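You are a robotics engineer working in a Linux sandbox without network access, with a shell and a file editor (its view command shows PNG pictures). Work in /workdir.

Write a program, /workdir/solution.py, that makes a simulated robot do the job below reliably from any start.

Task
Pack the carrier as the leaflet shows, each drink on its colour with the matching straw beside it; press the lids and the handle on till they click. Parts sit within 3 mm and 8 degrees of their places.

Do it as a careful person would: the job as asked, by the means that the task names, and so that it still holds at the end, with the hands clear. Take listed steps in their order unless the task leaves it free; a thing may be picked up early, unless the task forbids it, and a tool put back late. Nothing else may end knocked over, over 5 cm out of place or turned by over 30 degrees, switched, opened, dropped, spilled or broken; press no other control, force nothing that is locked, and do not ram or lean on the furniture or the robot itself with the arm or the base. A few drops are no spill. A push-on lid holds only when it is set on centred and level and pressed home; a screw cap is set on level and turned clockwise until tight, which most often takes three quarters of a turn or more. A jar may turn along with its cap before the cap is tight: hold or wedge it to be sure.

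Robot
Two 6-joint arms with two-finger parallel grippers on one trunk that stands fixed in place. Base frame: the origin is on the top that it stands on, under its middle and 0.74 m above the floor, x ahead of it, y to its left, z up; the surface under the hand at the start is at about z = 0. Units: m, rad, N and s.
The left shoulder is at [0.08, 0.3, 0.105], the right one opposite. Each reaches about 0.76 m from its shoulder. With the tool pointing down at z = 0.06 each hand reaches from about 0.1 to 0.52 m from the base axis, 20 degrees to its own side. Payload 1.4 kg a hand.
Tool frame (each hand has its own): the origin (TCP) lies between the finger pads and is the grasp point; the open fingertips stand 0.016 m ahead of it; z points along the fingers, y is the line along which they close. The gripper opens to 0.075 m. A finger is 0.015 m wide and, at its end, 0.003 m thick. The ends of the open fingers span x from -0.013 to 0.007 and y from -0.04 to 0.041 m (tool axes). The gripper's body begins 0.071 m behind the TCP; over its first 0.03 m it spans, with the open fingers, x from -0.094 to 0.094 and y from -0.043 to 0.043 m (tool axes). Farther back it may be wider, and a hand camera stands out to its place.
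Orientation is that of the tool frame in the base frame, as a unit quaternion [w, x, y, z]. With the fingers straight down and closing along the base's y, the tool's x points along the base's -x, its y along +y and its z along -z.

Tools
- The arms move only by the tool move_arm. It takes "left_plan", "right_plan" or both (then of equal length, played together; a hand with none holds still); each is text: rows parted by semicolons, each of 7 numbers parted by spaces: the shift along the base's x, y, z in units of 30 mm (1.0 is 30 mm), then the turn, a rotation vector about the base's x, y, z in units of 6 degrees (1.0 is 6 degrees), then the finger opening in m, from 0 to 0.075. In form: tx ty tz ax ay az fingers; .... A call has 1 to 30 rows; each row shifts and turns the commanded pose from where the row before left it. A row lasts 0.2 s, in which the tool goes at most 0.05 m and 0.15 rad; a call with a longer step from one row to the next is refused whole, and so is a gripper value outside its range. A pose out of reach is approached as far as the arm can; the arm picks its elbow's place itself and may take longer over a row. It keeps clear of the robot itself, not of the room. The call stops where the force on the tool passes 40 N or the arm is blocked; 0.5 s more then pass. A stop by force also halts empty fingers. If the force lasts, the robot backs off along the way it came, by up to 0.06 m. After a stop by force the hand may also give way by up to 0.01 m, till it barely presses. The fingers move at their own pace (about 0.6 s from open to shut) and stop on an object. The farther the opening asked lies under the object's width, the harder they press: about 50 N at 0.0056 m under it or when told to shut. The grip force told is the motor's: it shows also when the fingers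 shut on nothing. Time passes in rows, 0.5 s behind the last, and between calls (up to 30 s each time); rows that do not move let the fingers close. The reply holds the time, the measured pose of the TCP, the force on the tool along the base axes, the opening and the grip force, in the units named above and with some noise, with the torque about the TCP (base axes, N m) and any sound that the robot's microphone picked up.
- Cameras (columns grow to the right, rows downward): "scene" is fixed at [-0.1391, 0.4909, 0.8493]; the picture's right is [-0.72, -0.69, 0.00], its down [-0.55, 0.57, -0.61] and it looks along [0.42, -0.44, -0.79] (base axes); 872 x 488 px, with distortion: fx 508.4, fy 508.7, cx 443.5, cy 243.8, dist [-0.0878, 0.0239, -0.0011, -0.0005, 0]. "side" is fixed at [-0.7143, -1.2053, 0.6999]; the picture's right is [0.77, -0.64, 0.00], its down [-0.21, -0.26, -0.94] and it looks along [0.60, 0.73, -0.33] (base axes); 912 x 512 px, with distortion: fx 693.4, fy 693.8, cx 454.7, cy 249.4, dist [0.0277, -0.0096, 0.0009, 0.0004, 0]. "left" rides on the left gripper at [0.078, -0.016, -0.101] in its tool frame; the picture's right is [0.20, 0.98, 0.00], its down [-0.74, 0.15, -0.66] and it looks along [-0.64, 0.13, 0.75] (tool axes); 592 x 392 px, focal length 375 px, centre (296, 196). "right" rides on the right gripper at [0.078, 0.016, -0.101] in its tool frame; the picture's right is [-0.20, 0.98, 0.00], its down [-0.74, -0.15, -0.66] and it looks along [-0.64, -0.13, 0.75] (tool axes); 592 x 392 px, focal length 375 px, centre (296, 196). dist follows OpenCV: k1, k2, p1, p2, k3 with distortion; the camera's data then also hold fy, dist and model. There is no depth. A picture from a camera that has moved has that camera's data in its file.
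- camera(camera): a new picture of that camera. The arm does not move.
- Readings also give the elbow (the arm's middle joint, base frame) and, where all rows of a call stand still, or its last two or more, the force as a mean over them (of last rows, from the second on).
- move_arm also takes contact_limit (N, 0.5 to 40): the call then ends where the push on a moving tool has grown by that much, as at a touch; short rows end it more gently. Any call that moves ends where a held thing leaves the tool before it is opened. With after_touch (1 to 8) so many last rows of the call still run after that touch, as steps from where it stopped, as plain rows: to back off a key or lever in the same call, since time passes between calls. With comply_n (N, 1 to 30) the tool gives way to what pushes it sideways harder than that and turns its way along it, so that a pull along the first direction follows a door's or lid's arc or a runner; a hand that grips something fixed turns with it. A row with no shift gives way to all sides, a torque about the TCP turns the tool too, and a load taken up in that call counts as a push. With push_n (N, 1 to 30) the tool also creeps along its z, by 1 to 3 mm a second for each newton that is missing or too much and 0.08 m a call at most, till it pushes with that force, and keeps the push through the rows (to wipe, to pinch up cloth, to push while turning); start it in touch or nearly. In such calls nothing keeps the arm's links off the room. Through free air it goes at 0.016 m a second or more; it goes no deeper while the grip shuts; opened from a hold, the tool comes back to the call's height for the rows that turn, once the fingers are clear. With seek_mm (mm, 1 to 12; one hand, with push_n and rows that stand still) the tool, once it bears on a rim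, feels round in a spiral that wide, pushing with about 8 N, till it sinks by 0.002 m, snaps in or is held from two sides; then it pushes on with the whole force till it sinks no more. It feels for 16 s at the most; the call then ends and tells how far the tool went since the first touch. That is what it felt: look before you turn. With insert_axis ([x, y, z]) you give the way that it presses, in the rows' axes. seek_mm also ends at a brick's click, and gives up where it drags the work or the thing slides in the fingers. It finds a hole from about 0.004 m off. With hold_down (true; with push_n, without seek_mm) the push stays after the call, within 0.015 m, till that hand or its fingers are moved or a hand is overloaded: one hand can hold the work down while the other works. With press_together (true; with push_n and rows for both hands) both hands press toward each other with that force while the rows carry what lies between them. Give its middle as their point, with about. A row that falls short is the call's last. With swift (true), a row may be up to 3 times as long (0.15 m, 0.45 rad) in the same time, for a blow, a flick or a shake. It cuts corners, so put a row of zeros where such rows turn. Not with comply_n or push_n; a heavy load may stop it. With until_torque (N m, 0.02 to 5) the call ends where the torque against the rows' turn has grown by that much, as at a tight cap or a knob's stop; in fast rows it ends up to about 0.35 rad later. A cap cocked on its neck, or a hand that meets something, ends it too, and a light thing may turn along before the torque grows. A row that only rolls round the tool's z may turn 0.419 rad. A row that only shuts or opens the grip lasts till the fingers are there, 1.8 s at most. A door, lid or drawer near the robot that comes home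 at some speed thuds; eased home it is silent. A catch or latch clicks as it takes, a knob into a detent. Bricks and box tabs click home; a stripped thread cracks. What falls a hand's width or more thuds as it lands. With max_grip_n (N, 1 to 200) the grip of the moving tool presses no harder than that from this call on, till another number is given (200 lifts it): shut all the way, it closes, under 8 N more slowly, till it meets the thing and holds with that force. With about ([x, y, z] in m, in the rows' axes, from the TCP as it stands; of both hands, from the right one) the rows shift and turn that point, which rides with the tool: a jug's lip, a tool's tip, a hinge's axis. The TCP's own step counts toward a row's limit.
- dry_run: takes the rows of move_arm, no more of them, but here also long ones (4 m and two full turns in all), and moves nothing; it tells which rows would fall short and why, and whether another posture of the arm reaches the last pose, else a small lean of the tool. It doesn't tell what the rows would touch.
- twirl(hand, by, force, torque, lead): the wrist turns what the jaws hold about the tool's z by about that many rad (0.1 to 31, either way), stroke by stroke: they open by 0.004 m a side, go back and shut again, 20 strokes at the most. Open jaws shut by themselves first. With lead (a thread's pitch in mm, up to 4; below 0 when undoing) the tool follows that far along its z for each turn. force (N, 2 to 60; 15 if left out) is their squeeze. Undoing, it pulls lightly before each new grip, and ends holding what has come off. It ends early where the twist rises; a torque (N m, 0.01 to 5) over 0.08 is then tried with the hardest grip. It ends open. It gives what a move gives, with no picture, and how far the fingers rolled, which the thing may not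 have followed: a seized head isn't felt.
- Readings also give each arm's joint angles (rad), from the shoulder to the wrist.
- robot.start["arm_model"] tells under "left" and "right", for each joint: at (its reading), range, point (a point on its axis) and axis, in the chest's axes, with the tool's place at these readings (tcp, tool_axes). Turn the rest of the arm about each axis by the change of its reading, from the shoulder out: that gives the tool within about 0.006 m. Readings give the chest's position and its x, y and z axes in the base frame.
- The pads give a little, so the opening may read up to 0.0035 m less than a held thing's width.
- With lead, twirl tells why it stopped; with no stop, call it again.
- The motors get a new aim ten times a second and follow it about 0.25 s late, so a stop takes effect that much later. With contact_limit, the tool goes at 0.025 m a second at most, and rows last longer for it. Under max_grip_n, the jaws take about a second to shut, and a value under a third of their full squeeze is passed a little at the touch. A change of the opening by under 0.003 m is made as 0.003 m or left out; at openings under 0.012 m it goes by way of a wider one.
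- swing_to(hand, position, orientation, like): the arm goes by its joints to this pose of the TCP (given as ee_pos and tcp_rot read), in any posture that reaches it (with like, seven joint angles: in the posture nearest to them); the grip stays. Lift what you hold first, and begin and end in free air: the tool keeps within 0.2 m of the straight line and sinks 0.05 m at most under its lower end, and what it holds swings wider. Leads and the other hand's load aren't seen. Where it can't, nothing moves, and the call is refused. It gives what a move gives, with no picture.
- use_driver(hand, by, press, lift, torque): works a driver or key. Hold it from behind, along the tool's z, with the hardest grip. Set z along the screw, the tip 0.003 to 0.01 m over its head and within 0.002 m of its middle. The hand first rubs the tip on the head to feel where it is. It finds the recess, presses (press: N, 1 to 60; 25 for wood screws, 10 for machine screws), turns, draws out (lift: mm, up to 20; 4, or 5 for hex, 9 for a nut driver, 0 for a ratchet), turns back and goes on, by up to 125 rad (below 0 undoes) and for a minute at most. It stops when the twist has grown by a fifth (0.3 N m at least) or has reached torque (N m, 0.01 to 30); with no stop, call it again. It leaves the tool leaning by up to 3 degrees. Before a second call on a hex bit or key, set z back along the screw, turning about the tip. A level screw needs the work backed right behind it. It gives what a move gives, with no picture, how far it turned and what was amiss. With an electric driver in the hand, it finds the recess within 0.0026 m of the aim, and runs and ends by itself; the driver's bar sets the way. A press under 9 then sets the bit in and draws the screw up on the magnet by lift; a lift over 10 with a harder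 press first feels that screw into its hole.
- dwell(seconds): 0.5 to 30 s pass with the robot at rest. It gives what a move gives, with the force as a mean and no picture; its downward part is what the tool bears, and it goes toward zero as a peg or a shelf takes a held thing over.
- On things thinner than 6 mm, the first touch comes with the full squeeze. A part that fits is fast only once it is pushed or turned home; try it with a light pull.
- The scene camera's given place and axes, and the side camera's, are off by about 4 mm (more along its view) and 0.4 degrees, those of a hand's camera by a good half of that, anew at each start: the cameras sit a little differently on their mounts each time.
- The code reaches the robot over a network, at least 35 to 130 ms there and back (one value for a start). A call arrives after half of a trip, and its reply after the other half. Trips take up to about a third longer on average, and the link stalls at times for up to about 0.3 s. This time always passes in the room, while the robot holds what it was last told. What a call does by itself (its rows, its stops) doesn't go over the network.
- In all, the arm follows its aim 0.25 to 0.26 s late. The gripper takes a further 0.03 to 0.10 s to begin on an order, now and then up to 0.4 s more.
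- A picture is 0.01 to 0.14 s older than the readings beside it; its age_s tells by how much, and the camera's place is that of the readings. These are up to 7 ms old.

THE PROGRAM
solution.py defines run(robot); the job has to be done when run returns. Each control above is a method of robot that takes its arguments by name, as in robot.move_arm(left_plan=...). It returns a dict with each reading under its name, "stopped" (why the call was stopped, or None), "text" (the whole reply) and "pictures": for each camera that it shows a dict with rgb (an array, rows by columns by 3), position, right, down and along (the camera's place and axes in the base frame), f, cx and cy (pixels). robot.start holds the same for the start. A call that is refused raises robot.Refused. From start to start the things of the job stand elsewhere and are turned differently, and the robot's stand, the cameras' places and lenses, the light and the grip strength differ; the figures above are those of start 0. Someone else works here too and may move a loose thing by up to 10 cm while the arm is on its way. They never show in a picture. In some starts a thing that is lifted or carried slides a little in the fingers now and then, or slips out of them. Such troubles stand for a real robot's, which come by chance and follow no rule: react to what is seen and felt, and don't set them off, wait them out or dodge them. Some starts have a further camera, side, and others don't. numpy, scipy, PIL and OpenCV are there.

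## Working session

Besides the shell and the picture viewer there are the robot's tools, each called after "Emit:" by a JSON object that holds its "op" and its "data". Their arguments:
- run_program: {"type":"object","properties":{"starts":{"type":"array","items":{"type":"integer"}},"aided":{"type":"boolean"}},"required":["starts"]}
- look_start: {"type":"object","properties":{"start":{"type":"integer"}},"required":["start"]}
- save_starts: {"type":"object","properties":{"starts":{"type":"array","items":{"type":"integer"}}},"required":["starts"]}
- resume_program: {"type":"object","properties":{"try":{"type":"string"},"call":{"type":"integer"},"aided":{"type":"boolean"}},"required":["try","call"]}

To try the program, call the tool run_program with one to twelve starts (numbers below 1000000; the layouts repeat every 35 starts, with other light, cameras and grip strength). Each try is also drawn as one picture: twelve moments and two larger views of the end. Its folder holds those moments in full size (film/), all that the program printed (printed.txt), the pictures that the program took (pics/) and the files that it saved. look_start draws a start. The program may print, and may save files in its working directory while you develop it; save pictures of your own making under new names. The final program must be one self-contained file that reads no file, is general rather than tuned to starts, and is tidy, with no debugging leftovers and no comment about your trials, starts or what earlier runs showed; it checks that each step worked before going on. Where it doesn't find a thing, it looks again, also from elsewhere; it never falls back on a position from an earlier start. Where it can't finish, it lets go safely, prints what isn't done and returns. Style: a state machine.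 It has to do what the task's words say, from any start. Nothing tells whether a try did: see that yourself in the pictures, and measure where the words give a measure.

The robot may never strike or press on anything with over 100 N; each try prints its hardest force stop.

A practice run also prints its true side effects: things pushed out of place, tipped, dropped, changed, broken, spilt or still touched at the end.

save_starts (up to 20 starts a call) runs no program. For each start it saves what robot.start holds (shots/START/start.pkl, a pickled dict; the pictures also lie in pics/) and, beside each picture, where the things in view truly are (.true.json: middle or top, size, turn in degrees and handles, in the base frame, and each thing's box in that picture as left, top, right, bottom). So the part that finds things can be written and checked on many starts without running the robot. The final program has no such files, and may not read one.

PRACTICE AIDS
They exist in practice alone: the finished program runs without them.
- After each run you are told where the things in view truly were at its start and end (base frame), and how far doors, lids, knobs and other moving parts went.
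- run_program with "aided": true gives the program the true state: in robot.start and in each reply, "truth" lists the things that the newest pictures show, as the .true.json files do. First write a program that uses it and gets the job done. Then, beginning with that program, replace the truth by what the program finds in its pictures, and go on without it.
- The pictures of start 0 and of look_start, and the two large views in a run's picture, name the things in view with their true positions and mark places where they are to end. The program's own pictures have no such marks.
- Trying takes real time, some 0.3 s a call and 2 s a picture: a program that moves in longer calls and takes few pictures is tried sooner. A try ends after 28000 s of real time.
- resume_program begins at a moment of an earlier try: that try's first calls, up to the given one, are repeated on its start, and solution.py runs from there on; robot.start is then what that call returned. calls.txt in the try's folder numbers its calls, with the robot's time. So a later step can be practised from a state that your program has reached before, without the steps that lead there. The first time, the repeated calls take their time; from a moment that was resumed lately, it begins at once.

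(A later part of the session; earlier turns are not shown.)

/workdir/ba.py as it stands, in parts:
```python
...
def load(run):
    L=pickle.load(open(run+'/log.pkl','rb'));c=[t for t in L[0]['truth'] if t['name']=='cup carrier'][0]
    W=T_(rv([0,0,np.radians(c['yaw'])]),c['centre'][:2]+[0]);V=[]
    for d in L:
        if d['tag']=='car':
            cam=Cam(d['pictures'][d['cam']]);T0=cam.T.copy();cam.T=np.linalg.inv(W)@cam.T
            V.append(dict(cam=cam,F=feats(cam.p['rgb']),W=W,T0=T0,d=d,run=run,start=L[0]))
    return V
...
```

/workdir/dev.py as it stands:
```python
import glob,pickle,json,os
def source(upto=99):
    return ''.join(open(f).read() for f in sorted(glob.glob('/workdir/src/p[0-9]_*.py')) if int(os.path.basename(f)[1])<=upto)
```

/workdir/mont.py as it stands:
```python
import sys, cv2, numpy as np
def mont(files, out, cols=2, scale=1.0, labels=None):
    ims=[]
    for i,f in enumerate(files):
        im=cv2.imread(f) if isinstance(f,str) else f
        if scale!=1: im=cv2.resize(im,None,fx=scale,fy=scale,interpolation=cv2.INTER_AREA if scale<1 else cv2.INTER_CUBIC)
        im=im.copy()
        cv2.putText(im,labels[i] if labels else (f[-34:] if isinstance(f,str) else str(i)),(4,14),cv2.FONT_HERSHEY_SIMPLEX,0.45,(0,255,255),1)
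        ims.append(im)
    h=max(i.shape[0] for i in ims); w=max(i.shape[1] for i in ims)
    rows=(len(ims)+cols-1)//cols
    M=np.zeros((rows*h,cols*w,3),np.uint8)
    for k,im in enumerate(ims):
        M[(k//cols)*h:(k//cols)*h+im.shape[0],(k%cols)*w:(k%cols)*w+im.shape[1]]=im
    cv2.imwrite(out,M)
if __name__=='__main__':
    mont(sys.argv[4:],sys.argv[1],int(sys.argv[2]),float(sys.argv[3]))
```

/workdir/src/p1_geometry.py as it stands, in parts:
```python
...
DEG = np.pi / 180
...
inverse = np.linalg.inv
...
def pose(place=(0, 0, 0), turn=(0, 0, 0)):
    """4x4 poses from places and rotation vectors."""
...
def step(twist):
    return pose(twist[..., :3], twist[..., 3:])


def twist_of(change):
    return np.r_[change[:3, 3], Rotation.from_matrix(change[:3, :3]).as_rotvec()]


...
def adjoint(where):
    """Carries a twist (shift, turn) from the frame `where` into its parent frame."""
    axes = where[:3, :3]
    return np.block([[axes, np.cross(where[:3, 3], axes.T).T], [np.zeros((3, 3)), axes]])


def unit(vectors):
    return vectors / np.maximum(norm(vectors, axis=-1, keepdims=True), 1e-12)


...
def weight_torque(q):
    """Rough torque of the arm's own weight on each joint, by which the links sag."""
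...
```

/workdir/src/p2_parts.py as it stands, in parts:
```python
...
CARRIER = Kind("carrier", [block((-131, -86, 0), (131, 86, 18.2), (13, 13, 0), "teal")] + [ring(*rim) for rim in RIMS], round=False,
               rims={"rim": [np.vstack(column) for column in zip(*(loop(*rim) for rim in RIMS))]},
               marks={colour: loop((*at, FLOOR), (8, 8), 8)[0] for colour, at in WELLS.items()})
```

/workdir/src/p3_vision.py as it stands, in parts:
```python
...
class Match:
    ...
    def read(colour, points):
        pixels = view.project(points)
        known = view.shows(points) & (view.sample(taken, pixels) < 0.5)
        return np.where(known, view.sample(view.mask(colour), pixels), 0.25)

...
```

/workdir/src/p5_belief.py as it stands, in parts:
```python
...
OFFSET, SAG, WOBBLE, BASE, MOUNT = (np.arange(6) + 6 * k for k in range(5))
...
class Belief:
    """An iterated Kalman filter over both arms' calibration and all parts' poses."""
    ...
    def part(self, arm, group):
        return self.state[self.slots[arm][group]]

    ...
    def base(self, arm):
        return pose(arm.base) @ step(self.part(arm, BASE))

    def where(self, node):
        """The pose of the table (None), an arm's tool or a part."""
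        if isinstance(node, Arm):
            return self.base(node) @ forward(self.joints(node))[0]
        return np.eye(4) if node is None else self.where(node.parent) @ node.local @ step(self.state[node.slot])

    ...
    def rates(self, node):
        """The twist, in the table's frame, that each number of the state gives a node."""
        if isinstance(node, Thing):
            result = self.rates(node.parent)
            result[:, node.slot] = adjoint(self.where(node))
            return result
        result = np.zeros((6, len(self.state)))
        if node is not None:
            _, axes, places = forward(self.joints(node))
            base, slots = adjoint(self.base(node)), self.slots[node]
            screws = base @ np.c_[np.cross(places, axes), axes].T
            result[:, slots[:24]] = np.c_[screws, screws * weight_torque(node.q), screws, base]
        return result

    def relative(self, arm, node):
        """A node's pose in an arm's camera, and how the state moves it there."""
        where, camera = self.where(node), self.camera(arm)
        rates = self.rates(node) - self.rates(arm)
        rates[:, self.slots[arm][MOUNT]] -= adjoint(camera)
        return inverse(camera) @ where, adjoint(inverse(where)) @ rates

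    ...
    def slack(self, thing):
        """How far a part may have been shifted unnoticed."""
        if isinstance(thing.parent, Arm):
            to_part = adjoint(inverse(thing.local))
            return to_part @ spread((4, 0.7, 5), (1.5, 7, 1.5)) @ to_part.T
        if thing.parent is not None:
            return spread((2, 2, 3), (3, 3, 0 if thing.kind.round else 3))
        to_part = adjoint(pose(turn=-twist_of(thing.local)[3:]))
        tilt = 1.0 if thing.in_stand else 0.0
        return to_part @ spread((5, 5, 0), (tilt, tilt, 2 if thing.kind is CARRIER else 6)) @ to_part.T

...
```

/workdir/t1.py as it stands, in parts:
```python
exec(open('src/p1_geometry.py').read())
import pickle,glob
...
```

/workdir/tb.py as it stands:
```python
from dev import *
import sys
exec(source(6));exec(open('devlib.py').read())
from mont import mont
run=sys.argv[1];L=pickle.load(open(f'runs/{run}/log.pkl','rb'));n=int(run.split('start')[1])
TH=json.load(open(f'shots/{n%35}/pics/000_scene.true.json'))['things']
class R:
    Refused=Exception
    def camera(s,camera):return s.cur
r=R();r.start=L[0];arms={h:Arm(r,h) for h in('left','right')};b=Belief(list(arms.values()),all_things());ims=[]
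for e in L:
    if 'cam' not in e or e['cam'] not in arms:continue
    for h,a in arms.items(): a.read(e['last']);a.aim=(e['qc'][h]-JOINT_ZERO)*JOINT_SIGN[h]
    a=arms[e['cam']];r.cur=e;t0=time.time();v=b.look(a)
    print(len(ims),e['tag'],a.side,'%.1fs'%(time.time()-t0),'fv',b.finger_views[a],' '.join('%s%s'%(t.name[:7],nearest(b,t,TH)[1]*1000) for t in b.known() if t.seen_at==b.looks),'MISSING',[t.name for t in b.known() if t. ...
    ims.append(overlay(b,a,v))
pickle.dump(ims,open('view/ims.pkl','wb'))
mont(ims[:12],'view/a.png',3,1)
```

View /workdir/view/a.png

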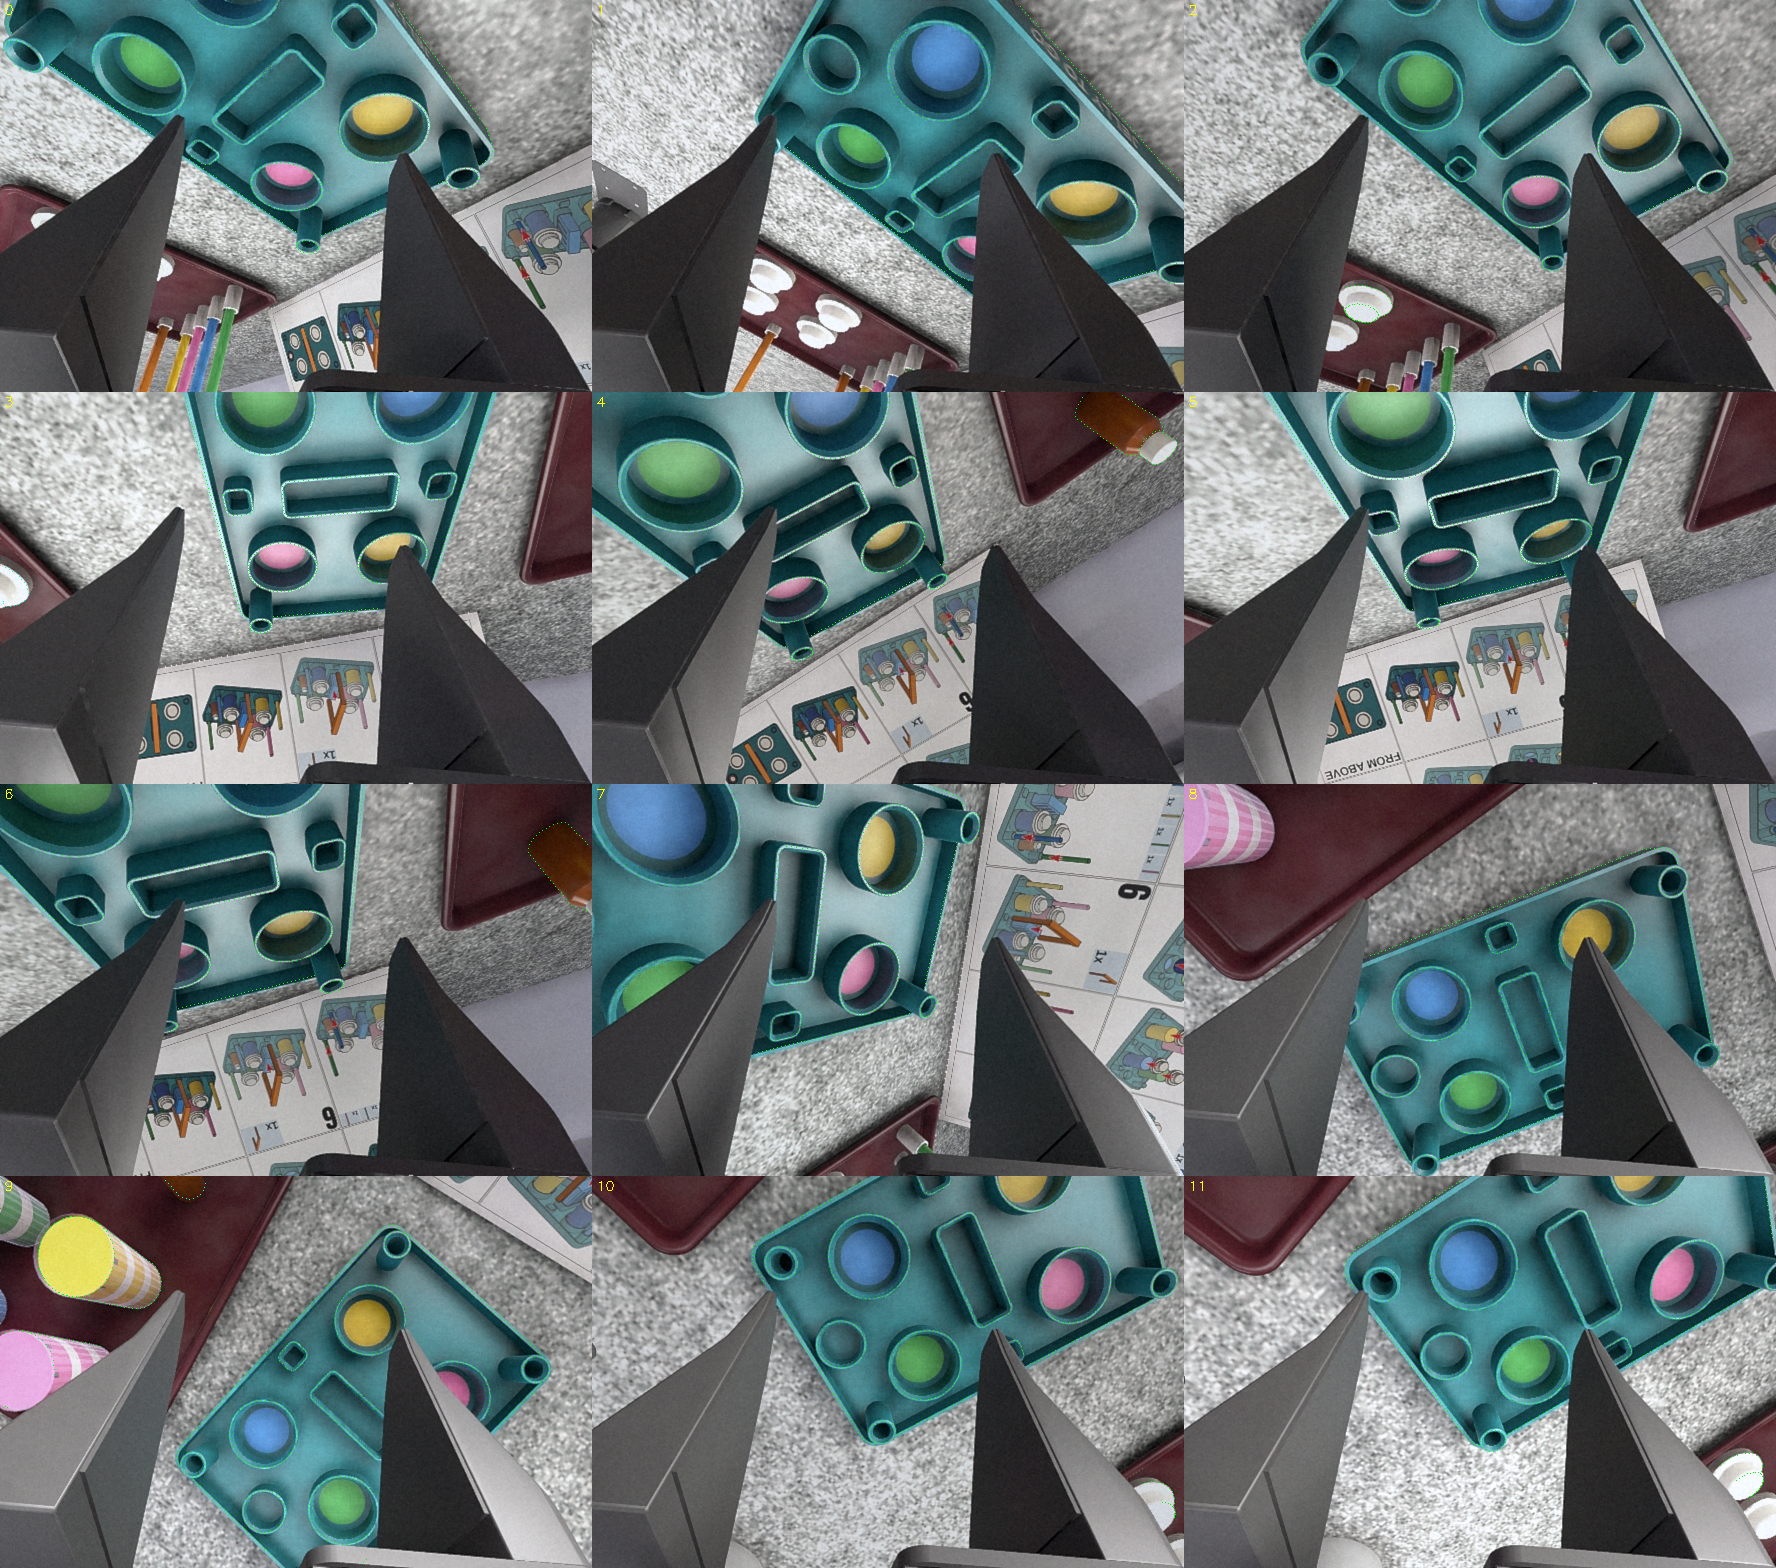

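```bash
cd /workdir; cat >> devlib.py <<'EOF'
def trace_absorb(out=print):
    _a=Belief.absorb
    def absorb(s,arm,node,found):
        exp,rates=s.relative(arm,node);soft=inverse(np.eye(6)+found.information@PICTURE_NOISE);I=soft@found.information
        d=twist_of(inverse(exp)@found.where);pull=soft@found.pull+I@d;C=rates@s.covariance@rates.T
        Ci=np.linalg.pinv(I,rcond=1e-9);nis=pull@Ci@np.linalg.solve(np.eye(6)+I@C,pull)
        _a(s,arm,node,found)
        out('    ',getattr(node,'name','fingers'),'n',found.count,'sup %.2f'%found.support,'nis %.0f'%nis,d[:3]*1000,d[3:]/DEG)
    Belief.absorb=absorb
EOF
sed -i 's/^from mont import mont/from mont import mont\nif len(sys.argv)>2: trace_absorb()/' tb.py
sed -i "s/^    ims.append(overlay(b,a,v))/    ims.append(overlay(b,a,v))\n    if len(sys.argv)>2: print('      q',a.q*57.3,'off',b.part(a,OFFSET)*1000,'sag',b.part(a,SAG)*1000,'base',b.part(a,BASE)*1000,'mnt',b.part(a,MOUNT)*1000)/" tb.py
python tb.py 007_start2 1 > o1.txt; sed -n 1,135p o1.txt | cut -c1-230 | grep -v '^[0-9]' | awk 'NR<14||NR>66'
```

```text
     fingers n 242 sup 0.93 nis 9 [ 4.7 -1.9 -5.6] [ 0.4 -0.  -0.2]
     carrier n 479 sup 0.90 nis 7 [ 4.3 -6.9  7.3] [ 0.8  5.9 -0.4]
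      q [-31.2  10.7  89.9  69.6  -8.7  36.4] off [  0.5   6.7   7.5  79.6 -18.5 -17.4] sag [ 0.   0.7  0.2  5.   8.5 -4. ] base [  9.   -0.5  -2.6   1.1 -12.    0. ] mnt [ 0.6  0.   7.5 -0.4  1.8  6.5]
     fingers n 251 sup 0.88 nis 0 [-0.  -0.1 -0. ] [ 0.1  0.  -0. ]
     carrier n 476 sup 0.84 nis 14 [1.8 2.9 0.5] [ 0.2 -0.1 -0. ]
      q [-31.6  10.8  93.3  78.9 -17.1  46. ] off [ 11.5   1.    3.8  81.5 -25.2 -50.4] sag [ 0.   0.7  0.7  6.9  8.5 -4. ] base [  7.    3.2  -5.3   6.8 -16.8   0. ] mnt [ 0.6  0.   7.4 -0.8  2.2  7.1]
     fingers n 251 sup 0.91 nis 1 [ 0.  -0.  -0.1] [ 0.  -0.  -0.1]
     carrier n 490 sup 0.98 nis 6 [-1.8 -1.9  1.3] [-0.2  0.2  0.1]
     lid 0 n 67 sup 0.76 nis 1 [-1.2  4.6 -0.2] [ 0.1  0.  -6. ]
      q [-44.9  15.4  78.9  82.7  -1.7  22.2] off [  9.    8.5  -8.8  74.4 -35.2 -55.8] sag [ 0.   0.8  0.5  7.1  8.3 -4. ] base [  9.9   2.8  -3.1  18.7 -11.8   0. ] mnt [ 0.7  0.1  7.5 -0.2  1.6  7.6]
     carrier n 418 sup 0.97 nis 3 [-0.9  1.   0.2] [ 0.2  0.2 -0.1]
      q [-50.9  15.8  78.4  77.7   7.5 -23.5] off [  7.7   8.   -8.7  76.4 -37.4 -53.8] sag [ 0.   0.8  0.5  7.3  8.4 -3.7] base [  9.2   2.7  -3.3  20.2 -13.1   0. ] mnt [ 0.6  0.1  7.5 -0.2  2.3  7.5]
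     carrier n 405 sup 0.81 nis 2 [-0.7  0.2  0.5] [-0.   0.1  0.1]
      q [-22.    0.8  97.8  65.5 -30.6 -76.1] off [ 10.5   6.2  -0.6  80.4 -39.5 -51.1] sag [ 0.   0.8  0.4  8.5  7.6 -7.2] base [  9.6   4.5  -6.1  11.7 -21.6   0. ] mnt [0.6 0.3 7.4 1.4 3.  7.6]
     carrier n 535 sup 0.93 nis 11 [ 1.   1.3 -0.3] [-0.  -0.1 -0.2]
      q [-25.2   1.2  97.9  58.2 -17.5 -83.8] off [ 10.6   6.6  -0.1  80.8 -39.2 -50.8] sag [ 0.   0.8  0.1  8.5  8.  -7.3] base [  9.6   4.5  -6.2  11.6 -21.8   0. ] mnt [0.6 0.3 7.4 1.4 2.9 7.6]
     carrier n 447 sup 1.00 nis 6 [ 0.2 -1.1  0.3] [0.  0.  0.1]
     yellow drink n 20 sup 0.85 nis 8 [0.6 2.3 0. ] [ 0.   0.1 -1.1]
      q [-42.6 -12.2 113.5  48.6   0.1 -55.5] off [ 11.3   7.   -0.6  80.4 -39.2 -51.4] sag [ 0.   0.7  0.3  8.   7.7 -7.4] base [ 10.3   4.7  -6.2  11.6 -21.6   0. ] mnt [0.6 0.4 7.4 1.4 2.4 7.6]
     carrier n 558 sup 0.99 nis 6 [1.3 0.5 0. ] [ 0.  -0.1 -0.1]
      q [-32.2 -17.2 117.9  48.6 -14.  -86.9] off [ 11.1   7.   -0.3  80.2 -38.8 -51.7] sag [ 0.   0.7  0.3  7.6  8.1 -7.1] base [ 10.5   4.8  -6.2  11.3 -21.8   0. ] mnt [0.6 0.4 7.4 1.5 2.  7.7]
     carrier n 399 sup 0.86 nis 3 [-0.7 -0.6  0. ] [-0.   0.1  0. ]
     yellow drink n 60 sup 0.87 nis 10 [ 1.2  1.4 -0. ] [0.1 0.2 0.5]
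     bottle n 55 sup 0.89 nis 6 [-1.1  0.5 -0.1] [-0.  -0.  -2.4]
      q [-39.2 -13.8 113.5  63.6   1.6 -80.9] off [ 14.8   6.7  -0.5  80.1 -38.9 -51.1] sag [ 0.   0.7  0.3  7.6  7.9 -6.6] base [ 13.7   7.1  -6.3  11.4 -21.4   0. ] mnt [0.7 0.4 7.4 1.7 2.1 7.7]
     carrier n 419 sup 0.93 nis 1 [-0.1 -0.1  0. ] [0.  0.  0.1]
     yellow drink n 44 sup 0.93 nis 34 [ 2.4 -0.5 -0. ] [-0.   0.1 -1.2]
     pink drink n 59 sup 0.92 nis 10 [ 0.4 -1.2 -0. ] [-0.  -0.1  0.8]
     bottle n 53 sup 0.87 nis 7 [-0.6  0.8 -0.2] [ 0.  -0.1  3.9]
      q [-36.  -13.6 106.7  67.9  -0.3 -73.6] off [ 21.6   7.7   0.   79.3 -39.1 -50.5] sag [ 0.   0.6  0.2  7.6  7.8 -6.1] base [ 27.8  14.1  -6.4  11.8 -21.4   0. ] mnt [0.6 0.4 7.4 1.5 2.4 7.6]
     carrier n 464 sup 0.99 nis 14 [ 1.3 -0.9 -0.4] [-0.1 -0.  -0.1]
      q [ -14.3  -23.6  124.8   60.7  -33.6 -105.5] off [ 20.4   6.5   1.6  79.7 -39.1 -50. ] sag [ 0.   0.7  0.1  7.5  8.1 -6.1] base [ 28.3  14.4  -6.7  11.2 -21.8   0. ] mnt [0.6 0.4 7.4 1.8 2.3 7.7]
     carrier n 469 sup 0.95 nis 9 [ 0.6 -0.5  0.7] [-0.   0.1 -0.1]
      q [-10.9  17.4  96.3  68.9 -34.3 -91.6] off [ 19.5   5.8  -0.7  82.2 -38.5 -50.4] sag [ 0.   0.8  0.1  7.5  8.3 -5.9] base [ 28.7  14.5  -7.4  10.5 -21.7   0. ] mnt [0.6 0.4 7.3 2.  2.  7.8]
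     carrier n 483 sup 0.91 nis 6 [ 0.7 -0.3 -0.3] [ 0.1 -0.1 -0.1]
      q [-20.7  34.7  76.1  76.5 -36.4 -56.9] off [ 19.    5.4  -0.9  82.8 -38.8 -50.7] sag [ 0.   0.7  0.1  7.7  8.2 -5.9] base [ 29.3  14.5  -7.5  11.1 -21.7   0. ] mnt [0.7 0.3 7.3 1.9 1.9 7.9]
     carrier n 406 sup 0.89 nis 6 [0.9 0.2 0.5] [-0.  0.  0.]
     lid 0 n 85 sup 0.78 nis 11 [ 1.8 -2.2 -0. ] [ 0.1 -0.  -0. ]
      q [-25.1  27.1  78.7  77.2 -30.   -8.7] off [ 15.7   3.3  -1.   83.5 -38.6 -50.9] sag [ 0.   0.8  0.   8.   8.4 -5.4] base [ 29.4  15.   -7.8  11.5 -20.7   0. ] mnt [0.6 0.4 7.3 1.9 2.2 7.9]
     carrier n 428 sup 0.99 nis 23 [ 2.8  0.4 -0.7] [-0.2 -0.1 -0.3]
     lid 0 n 73 sup 0.75 nis 14 [-3.4 -0.9 -0.2] [0.  0.  0.8]
     yellow straw n 47 sup 1.00 nis 6 [-2.6 -4.4 -0.8] [-0.4 -0.1 -0.7]
     pink straw n 47 sup 0.83 nis 2 [-22.1  33.5  -1.4] [-0.1 -0.5 -0.1]
      q [-28.2 -22.4 118.9  52.5 -22.8 -12.4] off [ 16.5   3.3  -0.8  83.4 -38.5 -51.3] sag [ 0.   0.9  0.   7.7  8.2 -5.4] base [ 29.9  14.6  -7.8  10.9 -21.2   0. ] mnt [0.7 0.4 7.3 1.6 1.8 7.8]
     carrier n 581 sup 0.98 nis 13 [-2.1 -1.8 -0.5] [-0.1 -0.1  0.2]
      q [-12.7   5.1 104.4  60.1 -36.6 -82.5] off [ 15.8   3.5   1.4  81.5 -38.6 -50.8] sag [ 0.   0.9 -0.   7.8  7.9 -5.4] base [ 29.8  14.7  -7.3  10.5 -21.5   0. ] mnt [0.6 0.4 7.3 1.6 2.2 7.7]
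     carrier n 465 sup 0.87 nis 5 [ 1.5  0.1 -0.7] [-0.1 -0.1 -0.1]
```

```bash
cd /workdir; python - <<'EOF'
import re
p='src/p1_geometry.py';s=open(p).read()
s=s.replace('''def unit(vectors):''','''def step_rates(parent, twist):
    """The twists in the outer frame that the six numbers of `twist` give the pose parent @ step(twist)."""
    return np.c_[adjoint(parent)[:, :3], adjoint(parent @ pose(twist[:3], twist[3:] / 2))[:, 3:]]


def unit(vectors):''')
open(p,'w').write(s)
p='src/p5_belief.py';s=open(p).read()
s=s.replace("result[:, node.slot] = adjoint(self.where(node))","result[:, node.slot] = step_rates(self.where(node.parent) @ node.local, self.state[node.slot])")
s=s.replace("""            base, slots = adjoint(self.base(node)), self.slots[node]
            screws = base @ np.c_[np.cross(places, axes), axes].T
            result[:, slots[:24]] = np.c_[screws, screws * weight_torque(node.q), screws, base]""","""            screws = adjoint(self.base(node)) @ np.c_[np.cross(places, axes), axes].T
            result[:, self.slots[node][:24]] = np.c_[screws, screws * weight_torque(node.q), screws, step_rates(pose(node.base), self.part(node, BASE))]""")
s=s.replace("rates[:, self.slots[arm][MOUNT]] -= adjoint(camera)","rates[:, self.slots[arm][MOUNT]] -= step_rates(self.where(arm) @ arm.mount, self.part(arm, MOUNT))")
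s=s.replace("(tilt, tilt, 2 if thing.kind is CARRIER else 6)","(tilt, tilt, 2 if thing.kind is CARRIER else 0 if thing.kind.round else 6)")
open(p,'w').write(s)
EOF
for r in 007_start2 007_start8 007_start25 007_start37; do echo $r; python tb.py $r | awk 'NR%7==1' | cut -c1-200; cp view/ims.pkl view/ims_$r.pkl; done
python -c "
import pickle;from mont import mont
I=pickle.load(open('view/ims_007_start2.pkl','rb'));mont([I[13],I[14],I[33],I[55]],'view/a.png',2,1)"
```

```text
007_start2
0 car left 2.4s fv 1 carrier[-11.8  -3.2  -0.5] MISSING []
7 car left 0.9s fv 3 carrier[-11.9  -9.2  -0.5] MISSING []
14 car left 1.0s fv 3 carrier[-12.8  -7.1  -0.5] lid 0[-15.1  -7.4  -0.2] blue st[-18.3   4.4  -0. ] yellow [-19.2   1.6  -0.1] MISSING []
21 car left 0.8s fv 3 carrier[-12.8  -6.8  -0.5] MISSING []
28 car left 0.9s fv 3 carrier[-12.7  -7.   -0.5] yellow [-11.1  -6.6   1.4] pink dr[-10.7  -5.3   1.1] bottle[-9.4 -6.5 -0.4] MISSING []
35 car left 0.9s fv 3 carrier[-11.9  -6.9  -0.5] lid 0[-13.8  -8.   -0.8] MISSING []
42 car right 0.8s fv 3 carrier[-6.5 -4.3 -0.5] yellow [-5.9 -3.9  1.1] bottle[-5.7 -4.3  0.1] MISSING []
49 car right 0.7s fv 3 carrier[-6.7 -4.3 -0.5] MISSING []
007_start8
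0 car left 1.7s fv 1 carrier[ 2.7 -1.4 -0.5] lid 0[-4.5  1.5  0.2] MISSING []
7 car left 0.6s fv 3 carrier[ 7.8 -9.1 -0.5] lid 0[ 4.2 -8.9 -0.3] lid 2[ 2.5 -8.6  0. ] green s[  6.6 -14.4  -0.8] blue st[  4.2 -12.9  -0.3] pink st[  3.9 -14.2  -0.4] MISSING []
14 car left 0.6s fv 3 carrier[ 8.3 -7.4 -0.5] green s[  6.8 -11.4  -0.6] MISSING []
21 car left 0.7s fv 3 carrier[ 9.  -7.  -0.5] yellow [13.4 -6.1  0.4] MISSING []
28 car left 0.6s fv 3 carrier[10.8 -6.7 -0.5] lid 0[ 8.3 -6.6 -0.3] green s[ 8.7 -9.  -0.5] handle[-7.5 13.1  0.4] MISSING []
35 car left 0.7s fv 3 carrier[10.8 -6.4 -0.5] lid 0[ 8.5 -6.2 -0.2] lid 1[ 8.5 -7.  -0.1] lid 2[ 7.4 -6.3 -0.2] green s[ 9.  -8.6 -0.5] blue st[ 7.9 -8.7 -0.3] yellow [ 6.3 -8.5 -0.2] pink st[ 7.5 -8.
42 car right 0.5s fv 3 carrier[ 8.4 -4.3 -0.5] lid 0[ 6.4 -4.  -0. ] MISSING []
49 car right 0.4s fv 3 carrier[ 8.7 -3.9 -0.5] MISSING []
007_start25
0 car left 1.9s fv 1 carrier[-1.  -1.1 -0.5] lid 0[-3.9 -1.   0.2] MISSING []
7 car left 0.6s fv 3 carrier[-0.8 -3.3 -0.5] MISSING []
14 car left 0.8s fv 3 carrier[-0.6 -3.2 -0.5] MISSING []
21 car left 0.7s fv 3 carrier[ 0.  -3.3 -0.5] lid 1[-1.9 -4.7 -0.1] MISSING []
28 car left 0.7s fv 3 carrier[ 0.4 -3.  -0.5] lid 0[-1.1 -3.7 -0.2] lid 1[-1.1 -4.6 -0.2] lid 2[-1.8 -4.7 -0.1] lid 3[-1.7 -3.8 -0. ] green s[  5.2 -12.9  -0.1] blue st[-7.4  3.1 -0.1] MISSING []
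35 car left 0.3s fv 3 carrier[ 0.3 -3.2 -0.5] bottle[ 2.4 -5.1 -0.2] MISSING []
42 car right 0.3s fv 3 carrier[ 0.1 -0.2 -0.5] yellow [ 1.  -1.   0.6] pink dr[1.1 0.2 0.7] MISSING []
49 car right 0.3s fv 3 carrier[ 0.3  0.1 -0.5] yellow [ 1.1 -0.4  0.8] bottle[ 3.4  1.4 -0.1] MISSING []
007_start37
0 car left 1.8s fv 1 carrier[-11.6  -2.   -0.5] MISSING []
7 car left 0.7s fv 3 carrier[-9.9 -5.5 -0.5] MISSING []
14 car left 1.3s fv 3 carrier[-10.9  -3.9  -0.5] blue st[ -9.8 -12.8  -0. ] yellow [-15.1   3.4  -0.2] MISSING []
21 car left 1.1s fv 3 carrier[-10.9  -4.   -0.5] yellow [-10.2  -3.4   1.1] MISSING []
28 car left 1.0s fv 3 carrier[-10.7  -3.9  -0.5] yellow [-10.1  -3.3   1.2] pink dr[-9.9 -2.8  1. ] bottle[-9.4 -3.6 -0.3] MISSING []
35 car left 0.7s fv 3 carrier[-10.1  -2.8  -0.5] lid 0[-9.8 -3.8 -0.8] handle[-10.8  -2.4  -0.4] MISSING []
42 car right 1.2s fv 3 carrier[-5.8 -2.  -0.5] yellow [-6.  -1.5  1. ] bottle[-5.8 -1.8 -0.2] MISSING []
49 car right 0.7s fv 3 carrier[-5.7 -1.9 -0.5] MISSING []
```

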